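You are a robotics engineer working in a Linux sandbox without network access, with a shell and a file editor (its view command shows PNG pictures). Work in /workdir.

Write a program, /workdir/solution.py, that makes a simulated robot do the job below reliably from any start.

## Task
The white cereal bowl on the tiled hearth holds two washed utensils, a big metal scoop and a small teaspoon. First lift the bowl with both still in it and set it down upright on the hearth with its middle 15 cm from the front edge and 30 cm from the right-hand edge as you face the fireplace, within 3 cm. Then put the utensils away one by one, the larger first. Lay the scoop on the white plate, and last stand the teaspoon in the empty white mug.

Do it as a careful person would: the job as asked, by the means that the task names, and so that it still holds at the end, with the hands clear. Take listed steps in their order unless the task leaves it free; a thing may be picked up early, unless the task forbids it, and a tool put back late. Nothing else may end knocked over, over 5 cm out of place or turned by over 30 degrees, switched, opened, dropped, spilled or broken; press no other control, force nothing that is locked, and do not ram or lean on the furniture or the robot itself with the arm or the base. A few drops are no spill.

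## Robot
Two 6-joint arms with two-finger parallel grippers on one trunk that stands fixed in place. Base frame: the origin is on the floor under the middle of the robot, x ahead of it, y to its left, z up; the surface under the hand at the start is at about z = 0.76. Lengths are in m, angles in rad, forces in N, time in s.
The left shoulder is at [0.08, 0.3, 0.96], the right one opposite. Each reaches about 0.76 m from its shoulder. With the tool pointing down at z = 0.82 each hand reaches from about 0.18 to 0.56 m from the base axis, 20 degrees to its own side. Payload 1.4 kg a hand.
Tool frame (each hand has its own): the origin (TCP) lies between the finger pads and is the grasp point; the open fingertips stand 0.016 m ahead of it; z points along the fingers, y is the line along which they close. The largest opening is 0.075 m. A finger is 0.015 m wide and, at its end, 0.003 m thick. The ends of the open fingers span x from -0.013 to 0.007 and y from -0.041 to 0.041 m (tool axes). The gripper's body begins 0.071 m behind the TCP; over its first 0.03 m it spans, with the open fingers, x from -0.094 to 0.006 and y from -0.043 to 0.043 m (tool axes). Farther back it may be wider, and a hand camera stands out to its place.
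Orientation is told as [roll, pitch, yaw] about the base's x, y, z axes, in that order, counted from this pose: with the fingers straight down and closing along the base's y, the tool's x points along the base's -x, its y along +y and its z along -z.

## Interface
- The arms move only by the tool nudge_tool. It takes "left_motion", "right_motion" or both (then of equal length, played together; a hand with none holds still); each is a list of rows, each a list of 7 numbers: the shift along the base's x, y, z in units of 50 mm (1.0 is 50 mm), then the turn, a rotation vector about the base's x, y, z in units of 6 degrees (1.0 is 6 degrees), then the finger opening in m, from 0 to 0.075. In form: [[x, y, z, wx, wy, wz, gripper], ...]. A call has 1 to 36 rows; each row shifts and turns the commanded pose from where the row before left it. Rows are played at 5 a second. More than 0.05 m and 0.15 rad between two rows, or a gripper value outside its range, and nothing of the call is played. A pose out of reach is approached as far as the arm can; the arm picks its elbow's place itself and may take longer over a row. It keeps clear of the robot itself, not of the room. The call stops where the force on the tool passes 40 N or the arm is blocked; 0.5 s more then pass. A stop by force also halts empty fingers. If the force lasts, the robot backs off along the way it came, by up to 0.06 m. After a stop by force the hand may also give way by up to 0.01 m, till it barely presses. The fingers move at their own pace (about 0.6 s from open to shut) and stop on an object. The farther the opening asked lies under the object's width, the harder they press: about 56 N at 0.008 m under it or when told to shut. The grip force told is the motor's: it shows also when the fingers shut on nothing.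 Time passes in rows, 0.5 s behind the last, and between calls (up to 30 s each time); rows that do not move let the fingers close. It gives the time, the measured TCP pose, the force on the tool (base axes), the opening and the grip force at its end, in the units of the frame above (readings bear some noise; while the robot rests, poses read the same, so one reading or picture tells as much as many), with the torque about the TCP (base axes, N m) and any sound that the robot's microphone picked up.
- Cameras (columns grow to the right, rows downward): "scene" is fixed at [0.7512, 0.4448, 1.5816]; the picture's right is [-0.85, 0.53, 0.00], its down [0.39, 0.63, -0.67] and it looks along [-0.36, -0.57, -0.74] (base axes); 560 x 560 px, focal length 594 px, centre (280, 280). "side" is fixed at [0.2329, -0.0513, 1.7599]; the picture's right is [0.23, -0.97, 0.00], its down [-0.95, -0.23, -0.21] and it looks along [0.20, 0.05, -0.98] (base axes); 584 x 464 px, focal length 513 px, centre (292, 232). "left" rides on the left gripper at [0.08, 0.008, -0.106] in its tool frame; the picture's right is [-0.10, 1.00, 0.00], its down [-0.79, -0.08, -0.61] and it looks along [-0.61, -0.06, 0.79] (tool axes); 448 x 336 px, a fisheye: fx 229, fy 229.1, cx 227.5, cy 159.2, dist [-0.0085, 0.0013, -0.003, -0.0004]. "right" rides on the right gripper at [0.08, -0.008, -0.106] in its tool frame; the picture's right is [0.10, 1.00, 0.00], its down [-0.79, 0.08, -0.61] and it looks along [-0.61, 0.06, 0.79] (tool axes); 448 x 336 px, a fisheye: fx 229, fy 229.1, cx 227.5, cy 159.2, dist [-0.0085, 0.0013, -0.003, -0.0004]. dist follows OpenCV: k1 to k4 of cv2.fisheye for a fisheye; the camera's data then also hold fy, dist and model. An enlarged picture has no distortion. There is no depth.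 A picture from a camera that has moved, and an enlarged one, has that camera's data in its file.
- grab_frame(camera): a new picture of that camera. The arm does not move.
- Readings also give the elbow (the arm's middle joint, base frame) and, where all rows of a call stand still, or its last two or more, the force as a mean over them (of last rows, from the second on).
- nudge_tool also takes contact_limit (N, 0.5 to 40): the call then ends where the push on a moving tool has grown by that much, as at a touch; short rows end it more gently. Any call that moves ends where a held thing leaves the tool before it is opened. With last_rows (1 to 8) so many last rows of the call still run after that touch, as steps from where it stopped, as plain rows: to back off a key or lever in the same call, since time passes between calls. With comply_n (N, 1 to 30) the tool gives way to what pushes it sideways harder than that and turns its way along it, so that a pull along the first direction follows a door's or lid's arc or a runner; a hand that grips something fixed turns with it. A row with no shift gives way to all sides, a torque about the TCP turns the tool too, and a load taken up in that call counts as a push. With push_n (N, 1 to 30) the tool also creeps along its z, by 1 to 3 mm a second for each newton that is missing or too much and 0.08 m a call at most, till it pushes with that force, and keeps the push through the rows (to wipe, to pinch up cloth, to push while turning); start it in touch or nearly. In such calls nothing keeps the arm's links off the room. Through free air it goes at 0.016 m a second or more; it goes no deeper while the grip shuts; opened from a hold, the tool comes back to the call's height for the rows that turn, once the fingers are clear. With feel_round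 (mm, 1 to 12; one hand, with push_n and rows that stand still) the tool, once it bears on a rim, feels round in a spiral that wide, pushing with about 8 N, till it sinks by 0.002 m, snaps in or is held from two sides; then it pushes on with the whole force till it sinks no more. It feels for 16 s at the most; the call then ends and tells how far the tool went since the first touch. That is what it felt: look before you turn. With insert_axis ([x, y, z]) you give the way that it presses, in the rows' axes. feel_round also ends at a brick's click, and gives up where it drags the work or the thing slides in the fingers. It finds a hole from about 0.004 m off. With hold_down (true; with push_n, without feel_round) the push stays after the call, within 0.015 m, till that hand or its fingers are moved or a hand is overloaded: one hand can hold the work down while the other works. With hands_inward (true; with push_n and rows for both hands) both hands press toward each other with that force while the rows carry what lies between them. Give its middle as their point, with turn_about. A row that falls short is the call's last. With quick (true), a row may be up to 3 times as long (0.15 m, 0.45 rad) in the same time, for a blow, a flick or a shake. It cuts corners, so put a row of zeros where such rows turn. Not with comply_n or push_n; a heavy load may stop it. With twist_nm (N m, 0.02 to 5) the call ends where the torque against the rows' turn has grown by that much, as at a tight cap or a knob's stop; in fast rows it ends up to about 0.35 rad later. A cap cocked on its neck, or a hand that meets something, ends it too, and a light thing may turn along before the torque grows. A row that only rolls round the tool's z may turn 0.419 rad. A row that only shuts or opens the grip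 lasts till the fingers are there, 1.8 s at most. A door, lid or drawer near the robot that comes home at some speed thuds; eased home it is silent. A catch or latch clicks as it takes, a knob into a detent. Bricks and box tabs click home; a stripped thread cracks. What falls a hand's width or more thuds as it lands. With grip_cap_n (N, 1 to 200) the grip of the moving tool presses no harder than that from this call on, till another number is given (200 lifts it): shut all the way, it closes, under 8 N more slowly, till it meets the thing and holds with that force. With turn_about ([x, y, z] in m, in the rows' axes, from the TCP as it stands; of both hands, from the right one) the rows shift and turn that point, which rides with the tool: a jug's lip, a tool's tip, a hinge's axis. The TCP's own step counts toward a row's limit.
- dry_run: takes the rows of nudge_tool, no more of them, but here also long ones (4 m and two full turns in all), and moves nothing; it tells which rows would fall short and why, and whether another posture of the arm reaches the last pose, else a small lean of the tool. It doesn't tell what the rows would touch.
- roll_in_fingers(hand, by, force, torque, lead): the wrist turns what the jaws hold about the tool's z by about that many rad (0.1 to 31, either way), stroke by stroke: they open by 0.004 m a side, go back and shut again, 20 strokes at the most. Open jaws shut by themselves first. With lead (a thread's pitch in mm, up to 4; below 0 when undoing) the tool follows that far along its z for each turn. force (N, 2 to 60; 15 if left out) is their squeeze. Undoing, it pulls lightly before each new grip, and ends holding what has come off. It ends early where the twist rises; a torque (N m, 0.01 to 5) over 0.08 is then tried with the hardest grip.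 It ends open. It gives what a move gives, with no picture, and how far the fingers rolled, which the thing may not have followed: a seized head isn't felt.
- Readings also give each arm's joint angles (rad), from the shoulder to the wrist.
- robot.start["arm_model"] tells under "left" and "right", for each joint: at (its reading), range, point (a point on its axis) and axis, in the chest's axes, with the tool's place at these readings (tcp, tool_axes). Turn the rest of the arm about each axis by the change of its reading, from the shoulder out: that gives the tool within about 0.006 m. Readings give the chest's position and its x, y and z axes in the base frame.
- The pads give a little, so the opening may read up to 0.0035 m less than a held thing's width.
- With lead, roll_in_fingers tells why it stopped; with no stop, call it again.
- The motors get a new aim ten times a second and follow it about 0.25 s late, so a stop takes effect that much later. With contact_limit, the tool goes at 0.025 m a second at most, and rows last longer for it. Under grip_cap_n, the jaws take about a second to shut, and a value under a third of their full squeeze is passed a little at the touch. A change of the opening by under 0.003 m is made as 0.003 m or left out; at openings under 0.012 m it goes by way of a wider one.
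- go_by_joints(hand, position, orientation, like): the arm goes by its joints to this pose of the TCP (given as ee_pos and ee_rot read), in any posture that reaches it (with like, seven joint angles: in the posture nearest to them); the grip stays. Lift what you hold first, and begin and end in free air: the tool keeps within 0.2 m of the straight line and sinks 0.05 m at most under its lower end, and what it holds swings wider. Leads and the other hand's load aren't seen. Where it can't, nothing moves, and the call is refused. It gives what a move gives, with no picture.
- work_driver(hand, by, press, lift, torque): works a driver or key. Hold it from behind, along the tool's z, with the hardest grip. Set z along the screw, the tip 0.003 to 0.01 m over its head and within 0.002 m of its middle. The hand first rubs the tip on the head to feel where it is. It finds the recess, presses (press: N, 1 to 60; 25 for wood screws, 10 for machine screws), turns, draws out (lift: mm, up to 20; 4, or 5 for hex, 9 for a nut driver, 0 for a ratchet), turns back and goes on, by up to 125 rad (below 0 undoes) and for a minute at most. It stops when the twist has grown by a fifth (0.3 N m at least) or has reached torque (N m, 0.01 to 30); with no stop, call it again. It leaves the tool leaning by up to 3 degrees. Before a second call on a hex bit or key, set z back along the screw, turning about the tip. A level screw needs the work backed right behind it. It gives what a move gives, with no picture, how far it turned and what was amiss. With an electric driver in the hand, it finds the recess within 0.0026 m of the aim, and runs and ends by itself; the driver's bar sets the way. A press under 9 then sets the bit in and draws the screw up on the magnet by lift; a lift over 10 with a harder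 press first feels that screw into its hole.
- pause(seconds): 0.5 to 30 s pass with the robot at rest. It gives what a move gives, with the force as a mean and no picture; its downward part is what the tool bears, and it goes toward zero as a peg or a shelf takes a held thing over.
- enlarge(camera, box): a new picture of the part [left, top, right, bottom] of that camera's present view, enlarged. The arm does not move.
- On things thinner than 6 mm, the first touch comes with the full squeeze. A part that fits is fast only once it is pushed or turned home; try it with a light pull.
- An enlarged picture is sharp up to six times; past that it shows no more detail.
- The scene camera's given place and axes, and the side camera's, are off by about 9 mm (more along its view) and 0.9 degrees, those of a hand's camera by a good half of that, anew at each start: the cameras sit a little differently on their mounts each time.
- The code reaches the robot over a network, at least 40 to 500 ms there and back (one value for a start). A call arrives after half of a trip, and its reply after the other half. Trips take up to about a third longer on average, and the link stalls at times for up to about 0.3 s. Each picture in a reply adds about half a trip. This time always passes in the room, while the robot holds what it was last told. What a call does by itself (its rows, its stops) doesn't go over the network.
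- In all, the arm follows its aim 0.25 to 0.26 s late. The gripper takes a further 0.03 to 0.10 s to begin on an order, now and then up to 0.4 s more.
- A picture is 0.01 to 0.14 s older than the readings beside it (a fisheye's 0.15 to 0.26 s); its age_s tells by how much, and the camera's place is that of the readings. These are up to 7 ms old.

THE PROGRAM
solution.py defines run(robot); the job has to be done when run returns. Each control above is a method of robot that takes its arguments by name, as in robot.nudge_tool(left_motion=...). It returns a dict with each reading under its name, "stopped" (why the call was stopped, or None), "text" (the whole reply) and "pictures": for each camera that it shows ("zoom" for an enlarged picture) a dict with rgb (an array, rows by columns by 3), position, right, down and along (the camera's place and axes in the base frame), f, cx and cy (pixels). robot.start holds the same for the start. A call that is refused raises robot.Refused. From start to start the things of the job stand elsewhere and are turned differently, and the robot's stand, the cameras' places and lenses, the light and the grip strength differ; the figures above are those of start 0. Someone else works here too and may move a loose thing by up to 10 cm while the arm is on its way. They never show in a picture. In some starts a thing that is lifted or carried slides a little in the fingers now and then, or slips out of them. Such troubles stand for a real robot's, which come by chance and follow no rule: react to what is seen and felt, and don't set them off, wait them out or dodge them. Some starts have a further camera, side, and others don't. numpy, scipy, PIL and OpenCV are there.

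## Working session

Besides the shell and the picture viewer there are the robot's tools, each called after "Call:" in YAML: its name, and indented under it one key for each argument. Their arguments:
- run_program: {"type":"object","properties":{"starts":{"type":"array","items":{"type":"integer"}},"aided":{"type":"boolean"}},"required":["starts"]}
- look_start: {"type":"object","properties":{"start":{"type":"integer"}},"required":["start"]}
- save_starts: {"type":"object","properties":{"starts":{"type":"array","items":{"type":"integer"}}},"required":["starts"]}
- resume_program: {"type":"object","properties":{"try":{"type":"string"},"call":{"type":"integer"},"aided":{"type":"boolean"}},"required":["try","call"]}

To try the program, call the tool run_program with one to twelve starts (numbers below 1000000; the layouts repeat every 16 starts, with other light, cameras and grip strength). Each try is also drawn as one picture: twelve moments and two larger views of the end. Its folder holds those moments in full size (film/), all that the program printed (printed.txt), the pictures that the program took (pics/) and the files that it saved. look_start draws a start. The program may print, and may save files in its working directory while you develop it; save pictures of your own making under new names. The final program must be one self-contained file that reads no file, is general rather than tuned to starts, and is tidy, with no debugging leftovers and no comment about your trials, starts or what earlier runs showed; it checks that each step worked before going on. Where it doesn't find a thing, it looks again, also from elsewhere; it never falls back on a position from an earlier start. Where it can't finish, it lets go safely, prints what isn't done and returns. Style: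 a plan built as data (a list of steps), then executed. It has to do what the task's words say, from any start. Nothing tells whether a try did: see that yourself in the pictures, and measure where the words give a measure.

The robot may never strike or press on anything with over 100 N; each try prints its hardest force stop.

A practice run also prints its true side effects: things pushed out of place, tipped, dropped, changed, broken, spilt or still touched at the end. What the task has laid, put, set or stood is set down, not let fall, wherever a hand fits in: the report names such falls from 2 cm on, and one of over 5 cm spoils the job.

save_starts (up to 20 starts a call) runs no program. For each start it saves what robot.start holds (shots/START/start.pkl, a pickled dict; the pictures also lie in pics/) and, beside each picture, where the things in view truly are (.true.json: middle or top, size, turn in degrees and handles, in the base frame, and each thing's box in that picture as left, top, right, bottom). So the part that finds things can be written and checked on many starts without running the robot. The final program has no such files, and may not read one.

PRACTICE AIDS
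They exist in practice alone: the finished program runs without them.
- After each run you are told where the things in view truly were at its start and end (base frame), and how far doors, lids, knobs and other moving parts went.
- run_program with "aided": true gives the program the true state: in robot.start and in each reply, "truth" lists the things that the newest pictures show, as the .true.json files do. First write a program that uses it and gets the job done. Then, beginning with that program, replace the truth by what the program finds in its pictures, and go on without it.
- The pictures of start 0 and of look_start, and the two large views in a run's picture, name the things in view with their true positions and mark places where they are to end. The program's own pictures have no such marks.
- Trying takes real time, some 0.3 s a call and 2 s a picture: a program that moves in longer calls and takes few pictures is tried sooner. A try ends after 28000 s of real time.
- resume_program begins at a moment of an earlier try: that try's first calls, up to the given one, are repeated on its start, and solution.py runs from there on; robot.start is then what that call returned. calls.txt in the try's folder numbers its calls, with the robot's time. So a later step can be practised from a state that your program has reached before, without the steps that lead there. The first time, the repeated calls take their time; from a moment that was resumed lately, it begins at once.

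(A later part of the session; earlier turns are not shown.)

```bash
cd /workdir && cat src/j_find.py src/c_shapes.py
```

```text
# ----------------------------------------------------------------------------- finding things by their outlines

TILE_RED = 0.3  # the tiles are redder than this, crockery and steel are not
CROCKERY, UTENSILS, BYSTANDERS = ("plate", "bowl", "mug"), ("scoop", "spoon"), ("shaker", "glass")
FOOT = {"plate": 0.085, "bowl": 0.06, "mug": 0.035, "glass": 0.035, "shaker": 0.02}  # radius within which nothing else can stand
SLIDING, SPINNING, LOOSE = np.array([(1, 1, 0, 0, 0, 0), (1, 1, 0, 0, 0, 1), (1, 1, 1, 1, 1, 1)])


@dataclass
class Sighting:
    at: np.ndarray
    score: float
    seen: float  # how much of the outline is in sight, summed over the views
    agrees: float  # how much of that lies on edges

    def beats(self, score, agrees):
        return self.score > score and self.agrees > agrees


def depths(view, things):
    """Distance of the nearest of these things behind every fourth pixel."""
    table = np.full(view.size[::-1] // 4 + 1, 9, np.float32)
    for name, at in things.items():
        points = carry(at, SHAPES[name].surface)
        pixels = view.pixels(points)
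        inside = view.inside(pixels, 0)
        columns, rows = (pixels[inside] / 4).astype(int).T
        np.minimum.at(table, (rows, columns), np.linalg.norm(points[inside] - view.place, axis=1))
    return cv2.morphologyEx(table, cv2.MORPH_OPEN, np.ones((3, 3), np.uint8))


def depth_at(view, table, pixels):
    columns, rows = np.moveaxis((np.clip(pixels, 0, view.size - 1) / 4).astype(int), -1, 0)
    return table[rows, columns]


def outline_in(view, name, poses, every=1):
    """Points, pixels, normals in the picture and seen lengths of a thing's outline, for a stack of poses."""
    points, ways, lengths = SHAPES[name].contour(carry(inverse(poses), view.place[None])[:, 0], every)
    points = carry(poses, points)
    return points, *view.outline(points, ways @ np.swapaxes(poses[:, :3, :3], 1, 2)), lengths


def unexplained_edges(view, things, depth):
    """Pixels and normals of a view's edges, but for those of the tiles' joints and of these things."""
    pixels, normals = view.edges()
    here, ahead = (carry(inverse(view.tiles), onto_level(view.place, view.rays(part), LEVEL))[:, :2]
                   for part in (pixels, pixels + normals[:, ::-1] * [1, -1]))
    pixel_size = np.linalg.norm(ahead - here, axis=1, keepdims=True)
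    on_joint = (np.abs(wrapped(here, TILE)) < GROUT / 2 + 0.0012 + 1.5 * pixel_size) & (np.abs(unit(ahead - here)) < 0.3)
    explained = on_joint.any(1) & (depth_at(view, depth, pixels) > 5)
    for name, at in things.items():
        points, own, own_normals, lengths = (part[0] for part in outline_in(view, name, at[None]))
        shows = (lengths > 0) & (np.linalg.norm(points - view.place, axis=1) < depth_at(view, depth, own) + 0.02)
        if shows.any():
            size = view.detail(at[:3, 3])
            distance, nearest = cKDTree(own[shows]).query(pixels, distance_upper_bound=2 + 0.004 * size)
            near = np.flatnonzero(np.isfinite(distance))
            own, own_normals = own[shows][nearest[near]], own_normals[shows][nearest[near]]
            explained[near] |= ((np.abs(np.sum((pixels[near] - own) * own_normals, 1)) < 1 + 0.0012 * size)
                                & (np.abs(np.sum(normals[near] * own_normals, 1)) > 0.93))
    return pixels[~explained], normals[~explained]


class EdgeTable:
    """For any pixel and direction: how far the nearest edge that runs that way is, and how crowded such edges are."""

    WAYS, SCALE = 12, np.float32([8, 1500])

    def __init__(self, size, pixels, normals):
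        self.size, layers = size, []
        for angle in np.arange(self.WAYS) * np.pi / self.WAYS:
            mask = np.zeros(size[::-1], np.uint8)
            columns, rows = pixels[np.abs(normals @ heading(angle)[:2]) > np.cos(16 * DEG)].T
            mask[rows, columns] = 1
            both = cv2.distanceTransform(1 - mask, cv2.DIST_L2, 3), cv2.boxFilter(mask, cv2.CV_32F, (61, 61))
            layers.append(cv2.merge([cv2.convertScaleAbs(part, alpha=k) for part, k in zip(both, self.SCALE.tolist())]))
        self.table = np.concatenate(layers)

    def near(self, pixels, normals):
        way = np.rint(np.arctan2(normals[..., 1], normals[..., 0]) * self.WAYS / np.pi) % self.WAYS
        rows = np.clip(pixels, 0, self.size - 1) + way[..., None] * [0, self.size[1]]
        return np.moveaxis(lookup(self.table, rows) / self.SCALE, -1, 0)


class Matcher:
    """Tells how well one thing, at this or that pose, agrees with a set of views."""

    def __init__(self, name, views, things):
        self.name, self.shape, self.views = name, SHAPES[name], views
        others = {other: at for other, at in things.items() if other not in (name, "glass")}
        self.depths = [depths(view, others) for view in views]
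        self.edges = [EdgeTable(view.size, *unexplained_edges(view, others if name in UTENSILS else {}, depth))
                      for view, depth in zip(views, self.depths)]

    def redness(self, poses, count=30):
        """In how many views, as a sum of shares, the thing would cover tiles that are in plain sight."""
        points = carry(poses, self.shape.balls[::len(self.shape.balls) // count + 1, :3])
        total = np.zeros(len(poses))
        for view in self.views:
            pixels = view.pixels(points)
            total += np.mean(view.free(pixels) * np.clip((lookup(view.red, pixels) - TILE_RED) / 0.15, 0, 1), -1)
        return total * {"glass": 0, "shaker": 0.3, "spoon": 0.5}.get(self.name, 1)

    def tally(self, poses, slack, every=1):
        """For each view: the share of the outline in sight, the share on edges, and what chance would give."""
        result = []
        for view, depth, edges in zip(self.views, self.depths, self.edges):
            points, pixels, normals, lengths = outline_in(view, self.name, poses, every)
            far = np.linalg.norm(points - view.place, axis=-1)
            weights = lengths * view.free(pixels) * (far < depth_at(view, depth, pixels) + 0.003) / self.shape.length
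            distance, crowding = edges.near(pixels, normals)
            spread = np.hypot(slack * view.focal[0] / far, 0.9)
            hits, chance = np.exp(-0.5 * (distance / spread) ** 2), 1 - np.exp(-2.5 * spread * crowding)
            result.append([np.sum(weights * part, -1) for part in (1, hits, chance)])
        return np.moveaxis(np.array(result), 1, 0)

    def score(self, poses, slack, every=1):
        scores = []
        for part in np.array_split(poses, len(poses) // 500 + 1):
            seen, hits, chance = self.tally(part, slack, every).sum(1)
            scores.append(hits - chance - 0.15 * seen - 0.5 * self.redness(part))
        return np.concatenate(scores)

    def judge(self, at):
        seen, hits, chance = self.tally(at[None], 0.0012)[..., 0].sum(1)
        return Sighting(at, self.score(at[None], 0.0012)[0], seen, (hits - chance) / max(seen - chance, 0.05))

    def best(self, poses, freedom, doubt=lambda poses: 0, keep=96):
        """Improve the most promising of these poses, ever more exactly and ever fewer of them."""
        rng = np.random.default_rng(0)
        middle = pose(np.eye(3), self.shape.middle)
        extent = np.ptp(self.shape.surface, axis=0) / 2
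        scale = np.r_[1, 1, 1, 1.3 / np.sqrt(np.sum(extent ** 2) - extent ** 2)] * freedom
        marks = self.shape.middle + np.diag(extent)[:1 + 2 * (self.name in UTENSILS)] * freedom[5]

        def varied(poses, steps):
            return poses @ nudged(middle, steps * scale) @ inverse(middle)

        def value(poses, slack, pieces):
            return self.score(poses, slack, len(self.shape.outline) // pieces + 1) - doubt(poses)

        def distinct(poses, values, count, apart):
            poses = poses[np.argsort(-values)[:count * 30]]
            places = np.c_[carry(poses, marks).reshape(len(poses), -1), poses[:, :3, 3]]
            alike = cKDTree(places).query_pairs(apart, output_type="ndarray")
            return np.delete(poses, alike[:, 1], 0)[:count]

        values = self.score(poses, 0.003, len(self.shape.outline) // 50 + 1)
        for stride, slack in ((0.005, 0.003), (0.004, 0.0025), (0.003, 0.002), (0.002, 0.0015)):
            poses, keep = distinct(poses, values, keep, 2.5 * stride), max(keep // 2, 3)
            for _ in range(4 if freedom[3] else 2):
                steps = rng.normal(size=(len(poses), 24, 6)) * stride * rng.uniform(0.2, 1.2, (len(poses), 24, 1))
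                tries = varied(poses[:, None], steps * (np.arange(24) > 0)[:, None])
                values = value(tries.reshape(-1, 4, 4), slack, 60).reshape(len(poses), -1)
                poses, values = tries[np.arange(len(poses)), values.argmax(1)], values.max(1)
        found = []
        for at in distinct(poses, values, 3, 0.005):
            for slack in (0.002, 0.001):
                step, top = climb(lambda steps: value(varied(at, steps), slack, 200), np.zeros(6), [slack] * 6,
                                  rounds=6 if freedom[3] else 3, crowd=64)
                at = varied(at, step)
            found.append((top, at))
        return self.judge(max(found, key=lambda pair: pair[0])[1])


def lying_poses(name, things, middle, radius, seed, count=6000):
    """Random poses in which a utensil could lie, with its middle within radius."""
    rng = np.random.default_rng(seed)
    shape = SHAPES[name]
    places = middle + heading(rng.uniform(0, 2 * np.pi, count)) * radius * np.sqrt(rng.uniform(size=(count, 1)))
    kind = rng.uniform(size=count)
    roll = np.where(kind < 0.25, rng.uniform(0, 2 * np.pi, count), rng.normal(0, 0.3, count) + np.pi * (kind > 0.8))
    spin, roll = turn(rng.uniform(0, 2 * np.pi, (count, 1)) * UP), turn(roll[:, None] * [1, 0, 0])
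    cover = shape.balls[::len(shape.balls) // 24 + 1, :3]
    best = pose(spin, places + UP)
    for pitch in np.array([0, 5, -5, 11, -11, 18, -18, 26, -26, 35, -35, 45, -45]) * DEG:
        poses = pose(spin @ turn(np.array([0, pitch, 0])) @ roll, places)
        points = carry(poses, cover - shape.middle)
        poses[:, 2, 3] += np.max(ground(points, things, 0.01) - points[..., 2], -1) + rng.normal(0, 0.002, count)
        best = np.where(poses[:, 2:3, 3:] < best[:, 2:3, 3:], poses, best)
    return best @ pose(np.eye(3), -shape.middle)


def unrest(name, things):
    """A measure of how far a utensil floats over what is under it, sinks into it or stands on its edge."""
    def doubt(poses):
        points = carry(poses, SHAPES[name].balls[:, :3])
        floats = np.min(points[..., 2] - ground(points, things, 0.012), -1) - 0.008
        sinks = np.max(ground(points, things) - points[..., 2], -1) - 0.008
        return 12 * np.maximum(np.maximum(floats, sinks), 0) + 0.6 * np.maximum(np.abs(poses[:, 2, 1]) - 0.6, 0)
    return doubt


def find_standing(name, views, things, middle, half):
    """The best place on the hearth for a piece of crockery or the glass, within half of middle."""
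    matcher = Matcher(name, views, things)
    spin = np.arctan2(*things[name][1::-1, 0]) if name in things else 0
    poses = pose(turn(spin * UP), level_grid(middle, half, 0.007, LEVEL).reshape(-1, 3))
    crowding = np.zeros(len(poses))
    for other, at in things.items():
        if other != name and other not in UTENSILS:
            crowding += 9 * (np.linalg.norm(poses[:, :2, 3] - at[:2, 3], axis=1) < FOOT[name] + FOOT[other])
    unlikely = crowding + matcher.redness(poses, 8)
    sighting = matcher.best(poses[unlikely < unlikely.min() + 0.8], SLIDING, keep=16 if half > 0.03 else 3)
    if name == "mug" and half > 0.03:
        spins = turn(np.arange(0, 360, 8)[:, None] * DEG * UP)
        sighting = matcher.best(pose(spins, sighting.at[:3, 3]), SPINNING, keep=4)
    return sighting


def find_lying(name, views, things, middle, radius):
    """The best resting pose for a utensil within radius of middle, unless it plainly lies as it did."""
    matcher, poses = Matcher(name, views, things), []
    if name in things:
        steps = np.random.default_rng(0).normal(size=(2000, 6)) * [0.005, 0.005, 0.005, 0.06, 0.06, 0.06]
        sighting = matcher.best(nudged(things[name], steps), LOOSE, unrest(name, things), keep=12)
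        if sighting.beats(0.3, 0.68):
            return sighting
        poses = [sighting.at[None]]
    poses += [lying_poses(name, things, middle, radius, seed) for seed in range(int(200 * radius))]
    return matcher.best(np.concatenate(poses), LOOSE, unrest(name, things))


def find_held(name, views, things, tool, held):
    """The best pose for a thing in the fingers, which may have swung or slid from held (in the tool frame)."""
    rng = np.random.default_rng(0)
    count, loose = (20000, 1) if name in UTENSILS else (2000, 0.35)
    steps = rng.normal(size=(count, 6)) * [0.005, 0.003, 0.005, 0.12 * loose, 0.3 * loose, 0.15 * loose]
    own = rng.normal(size=(count, 6)) * {"spoon": (0.006, 0, 0, 1.2, 0, 0), "scoop": (0.006, 0, 0, 0.25, 0, 0)}.get(name, 0)
    expected = tool @ held
    poses = tool @ nudged(np.eye(4), steps) @ held @ nudged(np.eye(4), own)
    poses[0] = expected
    pinch = carry(inverse(held), np.zeros((1, 3))) * ((1, 0, 0) if name in UTENSILS else 1)

    def doubt(poses):
        slid = np.linalg.norm(carry(poses, pinch) - carry(expected, pinch), axis=-1)[:, 0]
        return 8 * np.maximum(slid - 0.003, 0) + 0.03 * np.linalg.norm(step_between(expected, poses)[:, 3:], axis=1)

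    return Matcher(name, views, things).best(poses, LOOSE, doubt, keep=64 if name in UTENSILS else 8)


def find_in_mug(views, things):
    """The best pose for the teaspoon with its tip on the mug's bottom."""
    rng = np.random.default_rng(0)
    count, mug = 20000, things["mug"][:3, 3]
    tips = mug + 0.009 * UP + heading(rng.uniform(0, 2 * np.pi, count)) * rng.uniform(0, 0.032, (count, 1))
    rims = mug + 0.095 * UP + heading(rng.uniform(0, 2 * np.pi, count)) * 0.033
    down = unit(tips - rims)
    across = unit(np.cross(down, heading(rng.uniform(0, 2 * np.pi, count))))
    poses = pose(np.stack([down, across, np.cross(down, across)], -1), tips - 0.07 * down)

    def doubt(poses):
        tips = carry(poses, np.array([[0.07, 0, 0]]))[:, 0] - mug
        return 12 * (np.maximum(np.hypot(tips[:, 0], tips[:, 1]) - 0.036, 0) + np.maximum(np.abs(tips[:, 2] - 0.009) - 0.006, 0))

    return Matcher("spoon", views, things).best(poses, LOOSE, doubt, keep=32)


def place_on_things(view, things):
    """The pose, near the view's own, from which the crockery's outlines best fit the picture; None if none does."""
    matchers = [Matcher(name, [view], things) for name in CROCKERY if name in things]
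    spread = np.repeat([0.003, 0.012], 3)

    def score(steps, slack):
        moves = view.pose @ inverse(nudged(view.pose, steps))
        fit = sum(matcher.score(moves @ things[matcher.name], slack, 2) for matcher in matchers)
        return fit - 0.006 * np.sum((steps / spread) ** 2, 1)

    step = np.zeros(6)
    for slack in (0.003, 0.0015, 0.001):
        step, top = climb(lambda steps: score(steps, slack), step, spread * slack / 0.003)
    return nudged(view.pose, step) if top > 0.08 else None

# ----------------------------------------------------------------------------- shapes of the things

def resampled(corners, spacing):
    """Evenly spaced points on a polyline."""
    corners = np.asarray(corners, float)
    run = np.r_[0, np.cumsum(np.linalg.norm(np.diff(corners, axis=0), axis=1))]
    stops = np.linspace(0, run[-1], max(2, int(run[-1] / spacing) + 1))
    return np.stack([np.interp(stops, run, column) for column in corners.T], -1)


def revolved(profile):
    """Points on the surface that a profile (radius, height) sweeps about z."""
    rings = [r * heading(np.linspace(0, 2 * np.pi, int(r * 3000) + 2)) + h * UP
             for r, h in resampled(profile, 0.002)]
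    return np.concatenate(rings)


def table_values(table, cells):
    """Entries of a 3-d table at the nearest cells; 1 outside it."""
    flat = cells.reshape(-1, 3).T
    return ndimage.map_coordinates(table, flat, order=0, cval=1.0).reshape(cells.shape[:-1])


def ring(radius, height):
    return radius * heading(np.linspace(0, 2 * np.pi, 90)) + height * UP


def strand(line, radii=0.0, facing=(0, 0, 0), outward=0.0, least=-0.05):
    """Pieces of an outline: a sharp edge along a line, or both sides of a row of balls with these radii.

    A piece shows only on the side it faces (in the thing's axes, plus outward from its z axis), by at least least.
    Columns: middle (3), direction (3), radius, its growth, side, facing (3), least, length.
    """
    radii = np.broadcast_to(radii, len(line))
    run = np.r_[0, np.cumsum(np.linalg.norm(np.diff(np.c_[line, radii], axis=0), axis=1))]
    rows = resampled(np.c_[line, radii], min(0.003, run[-1] / 12))
    middles, steps = (rows[1:] + rows[:-1]) / 2, np.diff(rows, axis=0)
    lengths = np.linalg.norm(steps[:, :3], axis=1)
    faces = np.add(facing, outward * unit(middles[:, :3] * [1, 1, 0]))
    return np.concatenate([np.c_[middles[:, :3], unit(steps[:, :3]), middles[:, 3], steps[:, 3] / lengths,
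                                 0 * lengths + side, faces, 0 * lengths + least, np.linalg.norm(steps, axis=1)]
                           for side in ((1, -1) if radii.any() else (1,))])


def lathe(profile, axis=UP):
    """Outline of a surface of revolution, given as (radius, place along the axis)."""
    radius, along = ndimage.gaussian_filter1d(resampled(profile, 0.002), 2, axis=0, mode="nearest").T
    slope = np.gradient(radius, along)
    pieces = strand(along[:, None] * axis, radius)
    slope = np.interp(pieces[:, :3] @ axis, along, slope)
    pieces[:, :3] += (pieces[:, 6] * slope)[:, None] * axis
    pieces[:, 6], pieces[:, 7] = pieces[:, 6] * np.hypot(1, slope), slope / np.hypot(1, slope)
    return pieces


class Shape:
    """A surface in its own frame, with its outline, a table of distances to it and a coarse cover of balls."""

    CELL, RANGE = 0.002, 0.07

    def __init__(self, surface, outline, thickness, spacing):
        self.surface, self.outline = surface, np.concatenate(outline)
        self.length = self.outline[:, -1].sum()
        self.middle = (surface.min(0) + surface.max(0)) / 2
        self.reach = np.linalg.norm(surface - self.middle, axis=1).max()
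        self.low = surface.min(0) - self.RANGE
        empty = np.ones(((surface.max(0) + self.RANGE - self.low) / self.CELL).astype(int) + 2, bool)
        empty[tuple(np.rint((surface - self.low) / self.CELL).astype(int).T)] = False
        self.table = (ndimage.distance_transform_edt(empty) * self.CELL - thickness / 2).astype(np.float32)
        _, picks = np.unique(np.floor(surface / spacing), axis=0, return_index=True)
        self.balls = np.c_[surface[picks], np.full(len(picks), thickness / 2)]

    def distance(self, at, points):
        return table_values(self.table, ((points - at[:3, 3]) @ at[:3, :3] - self.low) / self.CELL)

    def contour(self, eyes, every):
        """Points, directions and seen lengths of the outline's pieces, from eyes in the thing's frame."""
        pieces = np.split(self.outline[::every], [3, 6, 7, 8, 9, 12, 13], 1)
        middle, way, radius, growth, side, facing, least, length = pieces
        far = np.linalg.norm(middle - eyes[:, None], axis=-1, keepdims=True)
        sight = (middle - eyes[:, None]) / far
        cosine = np.sum(sight * way, -1, keepdims=True)
        sine = np.sqrt(np.maximum(1 - cosine ** 2, 1e-6))
        lengthwise = (way - cosine * sight) / sine
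        back = -radius / far
        along = (-growth - back * cosine) / sine
        rest = 1 - back ** 2 - along ** 2
        normal = back * sight + along * lengthwise + side * np.sqrt(np.abs(rest)) * np.cross(sight, lengthwise)
        shows = (rest > 0) & (np.sum(facing * np.where(radius > 0, normal, -sight), -1, keepdims=True) > least)
        return middle + radius * normal, np.cross(sight, normal), (every * length * sine * shows)[..., 0]


# Crockery: the origin is under the middle, the profile runs through the middle of the wall.
BOWL_PROFILE = [(0, 0.007), (0.033, 0.007), (0.045, 0.015), (0.056, 0.026), (0.064, 0.04), (0.07, 0.054),
                (0.073, 0.066)]
PLATE_PROFILE = [(0, 0.007), (0.064, 0.007), (0.08, 0.012), (0.098, 0.018)]
MUG_PROFILE = [(0, 0.006), (0.037, 0.006), (0.0375, 0.093)]
GLASS_PROFILE = [(0, 0.002), (0.034, 0.002), (0.039, 0.091)]
SHAKER_PROFILE = [(0, 0.002), (0.019, 0.002), (0.016, 0.055), (0.014, 0.08), (0, 0.086)]
MUG_HANDLE = [(0.038, 0, 0.078), (0.058, 0, 0.081), (0.071, 0, 0.067), (0.071, 0, 0.046), (0.057, 0, 0.029),
              (0.038, 0, 0.024)]

# Scoop: the origin is where the handle meets the back plate, x runs along the handle, z to the open side.
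SCOOP_SECTIONS = np.array(  # x, half width, height of the edge, height of the keel
    [(0, 0.0353, 0.012, -0.018), (-0.03, 0.0372, 0.015, -0.016), (-0.06, 0.0375, 0.0163, -0.0145),
     (-0.08, 0.0372, 0.0155, -0.013), (-0.1, 0.0353, 0.012, -0.012), (-0.113, 0.032, 0.007, -0.010),
     (-0.123, 0.0245, 0.002, -0.008), (-0.13, 0.013, -0.003, -0.007), (-0.133, 0, -0.006, -0.006)])
SCOOP_HANDLE = np.array([(0, 0.008), (0.018, 0.007), (0.04, 0.008), (0.06, 0.0095), (0.074, 0.0097),
                         (0.082, 0.0075), (0.087, 0)])  # x, radius

# Teaspoon: the origin is its middle, x runs toward the hollow's tip, z to the hollow's open side.
SPOON_SECTIONS = np.array(  # x, half width, height
    [(-0.07, 0.001, 0.003), (-0.066, 0.0042, 0.003), (-0.055, 0.0042, 0.0025), (-0.03, 0.0031, 0.004),
     (0, 0.0021, 0.0058), (0.016, 0.0015, 0.005), (0.025, 0.003, 0.0026), (0.033, 0.011, 0.0015),
     (0.044, 0.0143, 0.0005), (0.056, 0.0121, 0.0006), (0.0665, 0.007, 0.0008), (0.07, 0, 0.0015)])


def scoop_surface():
    arc = np.linspace(0, np.pi, 60)
    parts = [revolved(SCOOP_HANDLE[:, ::-1])[:, [2, 0, 1]]]
    for x, width, edge, keel in resampled(SCOOP_SECTIONS, 0.002):
        parts.append(np.c_[0 * arc + x, width * np.cos(arc), edge + (keel - edge) * np.sin(arc) ** 0.8])
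    back = parts[1]
    return np.concatenate(parts + [back[0] * UP + (back - back[0] * UP) * k for k in np.linspace(0, 1, 16)])


def spoon_surface():
    across = np.linspace(-1, 1, 15)
    return np.concatenate([np.c_[0 * across + x, width * across,
                                 height - max(0, width - 0.005) * 0.7 * (1 - across ** 2)]
                           for x, width, height in resampled(SPOON_SECTIONS, 0.002)])


def scoop_outline():
    x, width, edge, keel = SCOOP_SECTIONS.T
    arc = np.linspace(0, np.pi, 30)
    back = np.c_[0 * arc, width[0] * np.cos(arc), edge[0] + (keel - edge)[0] * np.sin(arc) ** 0.8]
    return [strand(np.c_[x, side * width, edge], facing=(0, side, 1), least=-1) for side in (1, -1)] + [
        strand(back[[0, -1]]), strand(back, facing=(1, 0, -1), least=-0.65),
        strand(np.c_[x, 0 * x, keel + width][:4], width[:4], -UP), lathe(SCOOP_HANDLE[:, ::-1], np.eye(3)[0])]


def spoon_outline():
    x, width, height = SPOON_SECTIONS[6:].T
    keel = height - np.maximum(width - 0.005, 0) * 0.7 + 0.001
    return [strand(SPOON_SECTIONS * [1, side, 1]) for side in (1, -1)] + [
        strand(np.c_[x, 0 * x, keel], 0.001, -UP, least=0.85)]


SHAPES = {
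    "bowl": Shape(np.r_[revolved(BOWL_PROFILE), revolved([(0.032, 0.002), (0.032, 0.007)])],
                  [strand(ring(*BOWL_PROFILE[-1]), 0.002, UP, least=-0.1), lathe(np.add(BOWL_PROFILE[2:], (0.002, -0.001)))],
                  0.004, 0.022),
    "plate": Shape(revolved(PLATE_PROFILE), [strand(ring(*PLATE_PROFILE[-1]), 0.002, outward=1)], 0.004, 0.03),
    "mug": Shape(np.concatenate([revolved(MUG_PROFILE)] + [resampled(MUG_HANDLE, 0.002) + (0, y, 0)
                                                           for y in (-0.005, 0, 0.005)]),
                 [strand(ring(0.038, 0.094), 0.002), lathe([(0.0383, 0.005), (0.04, 0.093)]),
                  strand(ring(0.0373, 0.002), outward=1), strand(np.array(MUG_HANDLE), 0.0065)], 0.005, 0.02),
    "glass": Shape(revolved(GLASS_PROFILE), [strand(ring(*GLASS_PROFILE[-1])), strand(ring(*GLASS_PROFILE[1])),
                                             lathe(GLASS_PROFILE[1:])], 0.004, 0.02),
    "shaker": Shape(revolved(SHAKER_PROFILE),
                    [lathe([(0.0178, 0.004), (0.0162, 0.051)]), strand(ring(0.0178, 0.004), outward=1),
                     strand(ring(0.016, 0.068), outward=1), strand(ring(0.0158, 0.08))], 0.004, 0.012),
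    "scoop": Shape(scoop_surface(), scoop_outline(), 0.002, 0.014),
    "spoon": Shape(spoon_surface(), spoon_outline(), 0.002, 0.008),
}
```

```bash
cd /workdir && cat src/h_grasps.py src/e_body.py src/d_kin.py
```

```text
# ----------------------------------------------------------------------------- ways to hold things and put them down

BOWL_RADIUS, BOWL_HEIGHT, WALL_SLOPE = 0.0735, 0.068, 21 * DEG
GOAL = np.array([0.15, 0.30, 0])  # from the front edge, from the right-hand edge
STANDOFF = 0.06


def frames(y, z, place):
    return pose(np.stack([np.cross(y, z), y, z], -1), place)


def rim_grasps():
    """Pinches on the bowl's wall, all round the rim, more or less slanted along it; and their costs."""
    around, slant, flip = combinations(np.arange(0, 360, 10) * DEG, np.arange(-80, 81, 10) * DEG, [1, -1]).T
    normal = heading(around) * np.cos(WALL_SLOPE) - UP * np.sin(WALL_SLOPE)
    down = -heading(around) * np.sin(WALL_SLOPE) - UP * np.cos(WALL_SLOPE)
    along = np.einsum("nij,nj->ni", turn(normal * slant[:, None]), down)
    place = heading(around) * BOWL_RADIUS + UP * BOWL_HEIGHT + 0.011 * down
    return frames(normal * flip[:, None], along, place) @ pose(np.eye(3), (0.005, 0, 0)), slant ** 2


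def handle_grasps(stations, leans, rolls, shallow):
    """Pinches across a handle that runs along x, leaning along it and rolled round it; their costs and rolls.

    The shallow ones, with the very fingertips, are for a handle that lies close over something.
    """
    choices = combinations(stations, np.array(leans) * DEG, np.array(rolls) * DEG, [1, -1], [0, shallow])
    x, lean, roll, flip, back = choices[(choices[:, 4] == 0) | (np.abs(choices[:, 1]) < 45 * DEG)].T
    axes = turn(roll[:, None] * [1, 0, 0]) @ turn(lean[:, None] * [0, 1, 0])
    place = x[:, None] * [1, 0, 0] + back[:, None] * axes[:, :, 2]
    costs = 0.3 * lean ** 2 + 20 * np.abs(x - stations[0]) + 120 * back
    return frames(axes[:, :, 1] * flip[:, None], -axes[:, :, 2], place), costs, roll


def scoop_grasps():
    grasps, costs, roll = handle_grasps([0.045, 0.055, 0.065], range(-60, 71, 10), range(-180, 180, 15), 0.008)
    return grasps, costs + 0.2 * np.minimum(np.abs(roll), 1.5)


def spoon_grasps():
    rolls = [r + side for side in (0, 180) for r in range(-45, 46, 15)]
    grasps, costs, roll = handle_grasps([-0.045, -0.035, -0.053], range(-70, 71, 10), rolls, 0.0125)
    return shifted(grasps, 0.003 * UP), costs + 2 * np.sin(roll) ** 2


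SPINS = np.arange(-180, 180, 15) * DEG


def rested(poses, name, things):
    """The poses moved up or down till the thing just touches what is under it."""
    points = carry(poses, SHAPES[name].surface[::7])
    others = {other: at for other, at in things.items() if other != name}
    return shifted(poses, (ground(points, others, 0.003) - points[..., 2]).max(-1)[..., None] * UP)


def laid(name, room, support, dips, offsets):
    """A utensil, hollow up, on a piece of crockery: with any heading, dipping and set off along its x."""
    spin, dip, offset = combinations(SPINS, np.array(dips) * DEG, offsets).T
    poses = pose(turn(spin[:, None] * UP) @ turn(dip[:, None] * [0, 1, 0]),
                 room.things[support][:3, 3] + heading(spin) * offset[:, None])
    return rested(poses, name, room.things), 8 * (dip - dip[0]) ** 2 + 10 * np.abs(offset - offset[0])


def bowl_at_goal(room):
    return room.hearth @ pose(turn(SPINS[:, None] * UP), GOAL), np.zeros(len(SPINS))


def scoop_on_plate(room):
    return laid("scoop", room, "plate", [0, -6, -14], [0.045, 0.03])


def scoop_in_bowl(room):
    return laid("scoop", room, "bowl", [0, -6], [0.045])


def spoon_in_bowl(room):
    return laid("spoon", room, "bowl", [27], [-0.022])


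def spoon_in_mug(room):
    """The teaspoon standing on its tip, upright or leaning toward the rim."""
    spin, lean, toward = combinations(SPINS, [0, 14 * DEG], np.arange(0, 360, 60) * DEG).T
    keep = (lean > 0) | (toward == 0)
    spin, lean, toward = spin[keep], lean[keep], toward[keep]
    axes = turn(heading(toward) * lean[:, None]) @ turn(spin[:, None] * UP) @ turn(np.array([0, np.pi / 2, 0]))
    return pose(axes, room.things["mug"][:3, 3] + 0.046 * UP - axes[:, :, 0] * 0.033), 2 * lean


def free_places(room, name):
    """Clear places on the hearth, the best of them where both arms get at them."""
    x, y, spin = combinations(np.arange(0.35, 0.8, 0.05), np.arange(-0.4, 0.41, 0.05), SPINS[::2]).T
    poses = rested(pose(turn(spin[:, None] * UP), np.c_[x, y, 0 * x]), name, {})
    inside = carry(inverse(room.hearth) @ poses, SHAPES[name].balls[:, :3])[..., :2].min((1, 2)) > 0.02
    gaps = room.having(**{name: None}).load_gaps(poses, {name: np.eye(4)}, floor=False)
    costs = 3 * np.hypot(x - 0.5, y) + 30 * np.maximum(0.05 - gaps, 0) + BARRED * (~inside | (gaps < 0.012))
    best = np.argsort(costs)[:min(200, np.sum(costs < BARRED))]
    return poses[best], costs[best]


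@dataclass
class Errand:
    """How one thing is taken and where it goes."""
    thing: str
    grasps: tuple  # poses of the tool in the thing's frame, and their costs
    places: Callable  # gives poses for the thing in a room, and their costs
    opening: float  # of the fingers, coming and going
    thinnest: float  # fingers that shut farther than this are empty
    rise: float  # straight up after the grasp
    descent: float  # straight down at the place
    riders: tuple = ()
    roomy: float = 0.08  # least distance of a joint from its limit

    def aside(self):
        """The same thing, put down wherever there is room."""
        return replace(self, places=lambda room: free_places(room, self.thing), descent=0.03)


BOWL = Errand("bowl", rim_grasps(), bowl_at_goal, 0.04, 0.002, 0.03, 0.03, riders=("scoop", "spoon"))
SCOOP = Errand("scoop", scoop_grasps(), scoop_on_plate, 0.045, 0.008, 0.045, 0.04)
SPOON = Errand("spoon", spoon_grasps(), spoon_in_mug, 0.03, -1, 0.045, 0.105)


def backed_off(tools, distance):
    """The poses drawn back, half way between straight up and along the fingers."""
    return shifted(tools, unit(UP - tools[..., :3, 2]) * distance)


def handling_costs(arm, room, errand, tools, lift):
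    """How awkward it is to have the hand at these poses, to draw it back and to lift it; inf where it can't be."""
    flat = tools.reshape(-1, 4, 4)
    costs = np.full(len(flat), np.inf)
    margins = arm.link.joints(flat)[1]
    left = np.flatnonzero((margins > -0.8) & (flat[:, 2, 2] < 0.35))
    margins, gaps = np.ones(len(flat)), np.ones(len(flat))
    checks = [(0, 0), (0, lift), (STANDOFF, 0), (0.015, 0), (0.035, 0), (0, lift / 2)]
    for back, up in checks[:3]:
        margins[left] = np.minimum(margins[left], arm.margin(shifted(backed_off(flat[left], back), up * UP)))
        left = left[margins[left] > errand.roomy]
    for back, up in checks:
        if len(left):
            way = shifted(backed_off(flat[left], back), up * UP)
            around = room.having(**dict.fromkeys((errand.thing,) + errand.riders)) if up else room
            gaps[left] = np.minimum(gaps[left], around.arm_gaps(arm, way, errand.opening))
            left = left[gaps[left] > 0.004]
    costs[left] = 3 * np.maximum(0.35 - margins[left], 0) + 80 * np.maximum(0.014 - gaps[left], 0)
    return costs.reshape(tools.shape[:-2])


@dataclass
class Way:
    """One way to run an errand."""
    cost: float
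    arm: Arm
    grasp: np.ndarray
    place: np.ndarray


def best_ways(arm, room, errand, grasps, grasp_costs, places, place_costs, each=False):
    """The cheapest pairs of a grasp and a place, cheapest first; with each, the cheapest pair for each place."""
    without = room.having(**dict.fromkeys((errand.thing,) + errand.riders))
    before, _ = arm.link.joints(room.things[errand.thing] @ grasps)
    tools = places[:, None] @ grasps
    after, margins = arm.link.joints(tools)
    bounds = grasp_costs + place_costs[:, None] + 0.06 * np.abs(after - before).sum(-1)
    bounds[margins < -0.8] = np.inf
    costs = np.full(bounds.shape, np.inf)
    while True:
        bounds[bounds >= (costs.min(1, keepdims=True) if each else costs.min() + 0.15)] = np.inf
        batch = np.argsort(bounds, axis=None)[:min(600, np.isfinite(bounds).sum())]
        if not len(batch):
            break
        batch = np.unravel_index(batch, bounds.shape)
        costs[batch] = bounds[batch] + handling_costs(arm, without, errand, tools[batch], errand.descent)
        bounds[batch] = np.inf
    pairs = zip(range(len(costs)), costs.argmin(1)) if each else \
        zip(*np.unravel_index(np.argsort(costs, axis=None)[:12], costs.shape))
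    return [Way(costs[p, g], arm, grasps[g], places[p]) for p, g in pairs if np.isfinite(costs[p, g])]


def apart(a, b):
    """How far poses lie apart; a turn counts by what it moves 0.1 m away."""
    step = step_between(a, b)
    return np.linalg.norm(step[..., :3], axis=-1) + 0.1 * np.linalg.norm(step[..., 3:], axis=-1)


def all_ways(arms, room, errand, places=None, each=False, near=None):
    """Ways to take a thing from where it is to one of the places, cheapest first; near is a wished-for grasp."""
    grasps, grasp_costs = errand.grasps
    tools, ways = room.things[errand.thing] @ grasps, []
    places = places or errand.places(room)
    grasp_costs = grasp_costs + 1.5 * (1 + tools[:, 2, 2]) ** 2 + (0 if near is None else 25 * apart(near, tools))
    for arm in arms:
        costs = grasp_costs + handling_costs(arm, room, errand, tools, errand.rise)
        ok = np.flatnonzero(np.isfinite(costs))
        if len(ok) and len(places[0]):
            ways += best_ways(arm, room, errand, grasps[ok], costs[ok], *places, each=each)
    return sorted(ways, key=lambda way: way.cost)


def after_errand(room, errand, place):
    """The room once the thing is at place, and what rides in it too."""
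    move = place @ inverse(room.things[errand.thing])
    return room.having(**{name: move @ room.things[name] for name in (errand.thing,) + errand.riders
                          if name in room.things})


def outlook(arms, room):
    """For each heading of the bowl at its goal, how awkward it is then to get at the utensils in it."""
    costs = []
    for place in bowl_at_goal(room)[0]:
        later, cost = after_errand(room, BOWL, place), 0
        for errand in (SCOOP, SPOON):
            if errand.thing in later.things and later.within(errand.thing, "bowl"):
                ways = all_ways(arms, later, errand)
                cost += min(ways[0].cost, 6) if ways else 8
                later = later.having(**{errand.thing: None})
        costs.append(cost)
    costs = (costs + np.maximum(np.roll(costs, 1), np.roll(costs, -1))) / 2  # the utensils may shift on the way
    return np.min(costs + 3 * (SPINS != SPINS[:, None]) + np.abs(wrapped(SPINS - SPINS[:, None])), 1)

# Balls (x, y, z, radius) that cover the hand, in the tool frame; a finger's y counts from its pad.
FINGER_BALLS = np.array(
    [(0, 0.002, 0.011, 0.0045), (-0.002, 0.003, 0.001, 0.006), (-0.002, 0.006, -0.013, 0.007),
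     (-0.015, 0.006, -0.015, 0.007), (-0.003, 0.010, -0.030, 0.010), (-0.022, 0.010, -0.030, 0.009),
     (-0.004, 0.014, -0.046, 0.011), (-0.024, 0.014, -0.045, 0.011), (-0.042, 0.014, -0.044, 0.011)]
    + [(x, 0.016, z, 0.012) for x in (-0.005, -0.025, -0.045, -0.064, -0.083) for z in (-0.062, -0.082)])
PALM_BALLS = np.array(
    [(x, y, -0.086, 0.016) for x in (-0.009, -0.033, -0.056, -0.079) for y in (-0.028, 0, 0.028)]
    + [(-0.044, 0, -0.122, 0.033), (-0.044, 0, -0.166, 0.04), (-0.088, 0, -0.112, 0.021),
       (0.09, 0, -0.119, 0.026), (0.055, 0, -0.122, 0.014), (0.03, 0, -0.124, 0.012),
       (0.005, 0, -0.126, 0.012)])

# Balls on the arm: the share of each of the six joints' points in the ball's middle, and its radius.
UPPER_ARM_BALLS = [(0, 1 - k, k, 0, 0, 0, 0.045) for k in np.linspace(0, 0.8, 5)]
LIMB_BALLS = np.array(
    [(0, 0, 0, 0.5, 0.5, 0, 0.04), (0, 0, 0, 0, 1, 0, 0.056), (0, 0, 0, 0, 0, 1, 0.04)]
    + [(0, 0, 1 - k, k, 0, 0, 0.045) for k in np.linspace(0, 1, 6)] + UPPER_ARM_BALLS)


def hand_balls(opening):
    finger = FINGER_BALLS + [0, opening / 2, 0, 0]
    return np.r_[finger, finger * [1, -1, 1, 1], PALM_BALLS]


# A finger's outline as its hand's camera sees it: up the outer side, over the tip, down the pad.
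FINGER_OUTLINE = [(0.005, 0.016, -0.030), (0.005, 0.013, -0.023), (0.005, 0.0102, -0.017),
                  (0.005, 0.0077, -0.0105), (0.005, 0.0057, 0.002), (0.005, 0.0035, 0.0135),
                  (0.005, 0.0025, 0.0156), (0.005, 0.0005, 0.0156), (-0.0045, 0, 0.0152), (-0.011, 0, 0.009),
                  (-0.018, 0, 0.002), (-0.0215, 0, -0.0035)]


def finger_shift(views, mount, opening):
    """Where the fingers really are in the tool frame, from pictures taken with the hand wide open."""
    line = resampled(FINGER_OUTLINE, 0.0012) + [0, opening / 2, 0]
    lines = [line, line * [1, -1, 1]]
    points = np.concatenate(lines)
    tangents = np.concatenate([unit(np.gradient(part, axis=0)) for part in lines])
    lens = copy.copy(views[0])
    lens.pose = mount

    def scorer(blur):
        slopes = [view.slopes(blur) for view in views]

        def score(steps):
            pixels, normals = lens.outline(carry(nudged(np.eye(4), steps), points), tangents)
            found = np.array([lookup(table, pixels) for table in slopes])
            across = found[..., :2] * normals[..., :1] + found[..., 2:] * normals[..., 1:]
            return np.tanh(np.linalg.norm(across * [2, 3], axis=-1)).mean((0, 2)) - 20 * np.sum(steps[:, 3:] ** 2, 1)
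        return score

    shifts = combinations(*[np.arange(-0.02, 0.021, 0.002)] * 3, 0, 0, 0)
    step = shifts[np.concatenate([*map(scorer(2), np.array_split(shifts, 10))]).argmax()]
    for blur, spread in ((1.4, 0.0015), (0.7, 0.0005)):
        step, _ = climb(scorer(blur), step, [spread] * 3 + [0.004] * 3)
    return nudged(np.eye(4), step)


# ----------------------------------------------------------------------------- arm kinematics

FINGERS_DOWN = np.diag([-1.0, 1.0, -1.0])
MOVING = [0, 1, 3, 4, 5, 6]
LEAST_BEND = 0.52  # with a straighter elbow the readings can't be trusted


class Linkage:
    """Kinematics of one arm: a turntable, three pitch joints, a wrist swing and a roll."""

    def __init__(self, model, chest):
        self.at = np.array(model["at"])[MOVING]
        self.low, self.high = np.array(model["range"])[MOVING].T
        self.points = np.array(model["point"])[MOVING] + chest
        self.axes = unit(np.array(model["axis"])[MOVING])
        rotation = Rotation.from_matrix(np.array(model["tool_axes"]).T).as_matrix()
        self.home = pose(rotation, np.array(model["tcp"]) + chest)
        base, shoulder, elbow, forearm_end, swing, roll = self.points
        wrist = roll + self.axes[5] * ((swing - roll) @ self.axes[5])
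        self.base = np.r_[base[:2], shoulder[2]]
        self.offset = np.linalg.norm(shoulder - self.base)
        self.lengths = np.linalg.norm(np.diff([shoulder, elbow, forearm_end, wrist], axis=0), axis=1)
        self.wrist_in_tool = carry(inverse(self.home), wrist[None])[0]
        self.zero, _ = self._angles(self.home)
        moved = [self._angles(self.tool(self.at + 0.01 * e))[0] - self.zero for e in np.eye(6)]
        self.signs = np.sign(np.diag(moved))

    def _angles(self, tool):
        """Joint angles up to sign and zero, and the elbow's bend (below 0: beyond a straight arm)."""
        wrist = tool[..., :3, :3] @ self.wrist_in_tool + tool[..., :3, 3] - self.base
        azimuth = np.arctan2(wrist[..., 1], wrist[..., 0])
        out = heading(azimuth)
        side = np.cross(UP, out)
        along = tool[..., :3, 2]
        hand = np.arctan2(np.sum(along * out, -1), -along[..., 2])
        upper, fore, last = self.lengths
        r = np.sum(wrist * out, -1) - self.offset - last * np.sin(hand)
        h = wrist[..., 2] + last * np.cos(hand)
        span = np.hypot(r, h)
        bend = np.arccos(np.clip((span ** 2 - upper ** 2 - fore ** 2) / (2 * upper * fore), -1, 1))
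        lift = np.arctan2(h, r) + np.arctan2(fore * np.sin(bend), upper + fore * np.cos(bend))
        swing = np.arcsin(np.clip(np.sum(along * side, -1), -1, 1))
        hinge = unit(np.cross(side, along))
        roll = np.arctan2(np.sum(hinge * tool[..., :3, 1], -1), np.sum(hinge * tool[..., :3, 0], -1))
        return np.stack([azimuth, lift, bend, hand - lift + bend, swing, roll], -1), np.where(
            bend > 0, bend, 10 * (upper + fore - span))

    def joints(self, tool):
        """Joint angles for tool poses, and their least distance from a limit (below 0: out of reach)."""
        angles, bend = self._angles(tool)
        joints = self.at + self.signs * wrapped(angles - self.zero)
        margin = np.minimum(joints - self.low, self.high - joints).min(-1)
        return joints, np.minimum(margin, bend - LEAST_BEND)

    def frames(self, joints):
        """How each link has moved from its place in the model."""
        moved, result = np.eye(4), []
        for k in range(6):
            rotation = turn((joints[..., k, None] - self.at[k]) * self.axes[k])
            moved = moved @ pose(rotation, self.points[k] - rotation @ self.points[k])
            result.append(moved)
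        return result

    def tool(self, joints):
        return self.frames(joints)[-1] @ self.home

    def hinges(self, joints):
        """Points and axes of the six joints."""
        frames = np.stack(self.frames(joints), -3)
        axes = np.einsum("...kij,kj->...ki", frames[..., :3, :3], self.axes)
        return np.einsum("...kij,kj->...ki", frames[..., :3, :3], self.points) + frames[..., :3, 3], axes


def read_pose(reply, side):
    rotation = Rotation.from_euler("xyz", reply[side + "_ee_rot"]).as_matrix() @ FINGERS_DOWN
    return pose(rotation, reply[side + "_ee_pos"])


def tool_pose(place, azimuth, lean, roll=0.0):
    """A tool that leans forward from straight down, toward azimuth, and is rolled about its own axis."""
    azimuth, lean, roll = (np.asarray(a, float)[..., None] for a in (azimuth, lean, roll))
    return pose(turn(azimuth * UP) @ turn(lean * [0, -1, 0]) @ FINGERS_DOWN @ turn(roll * UP), place)
```

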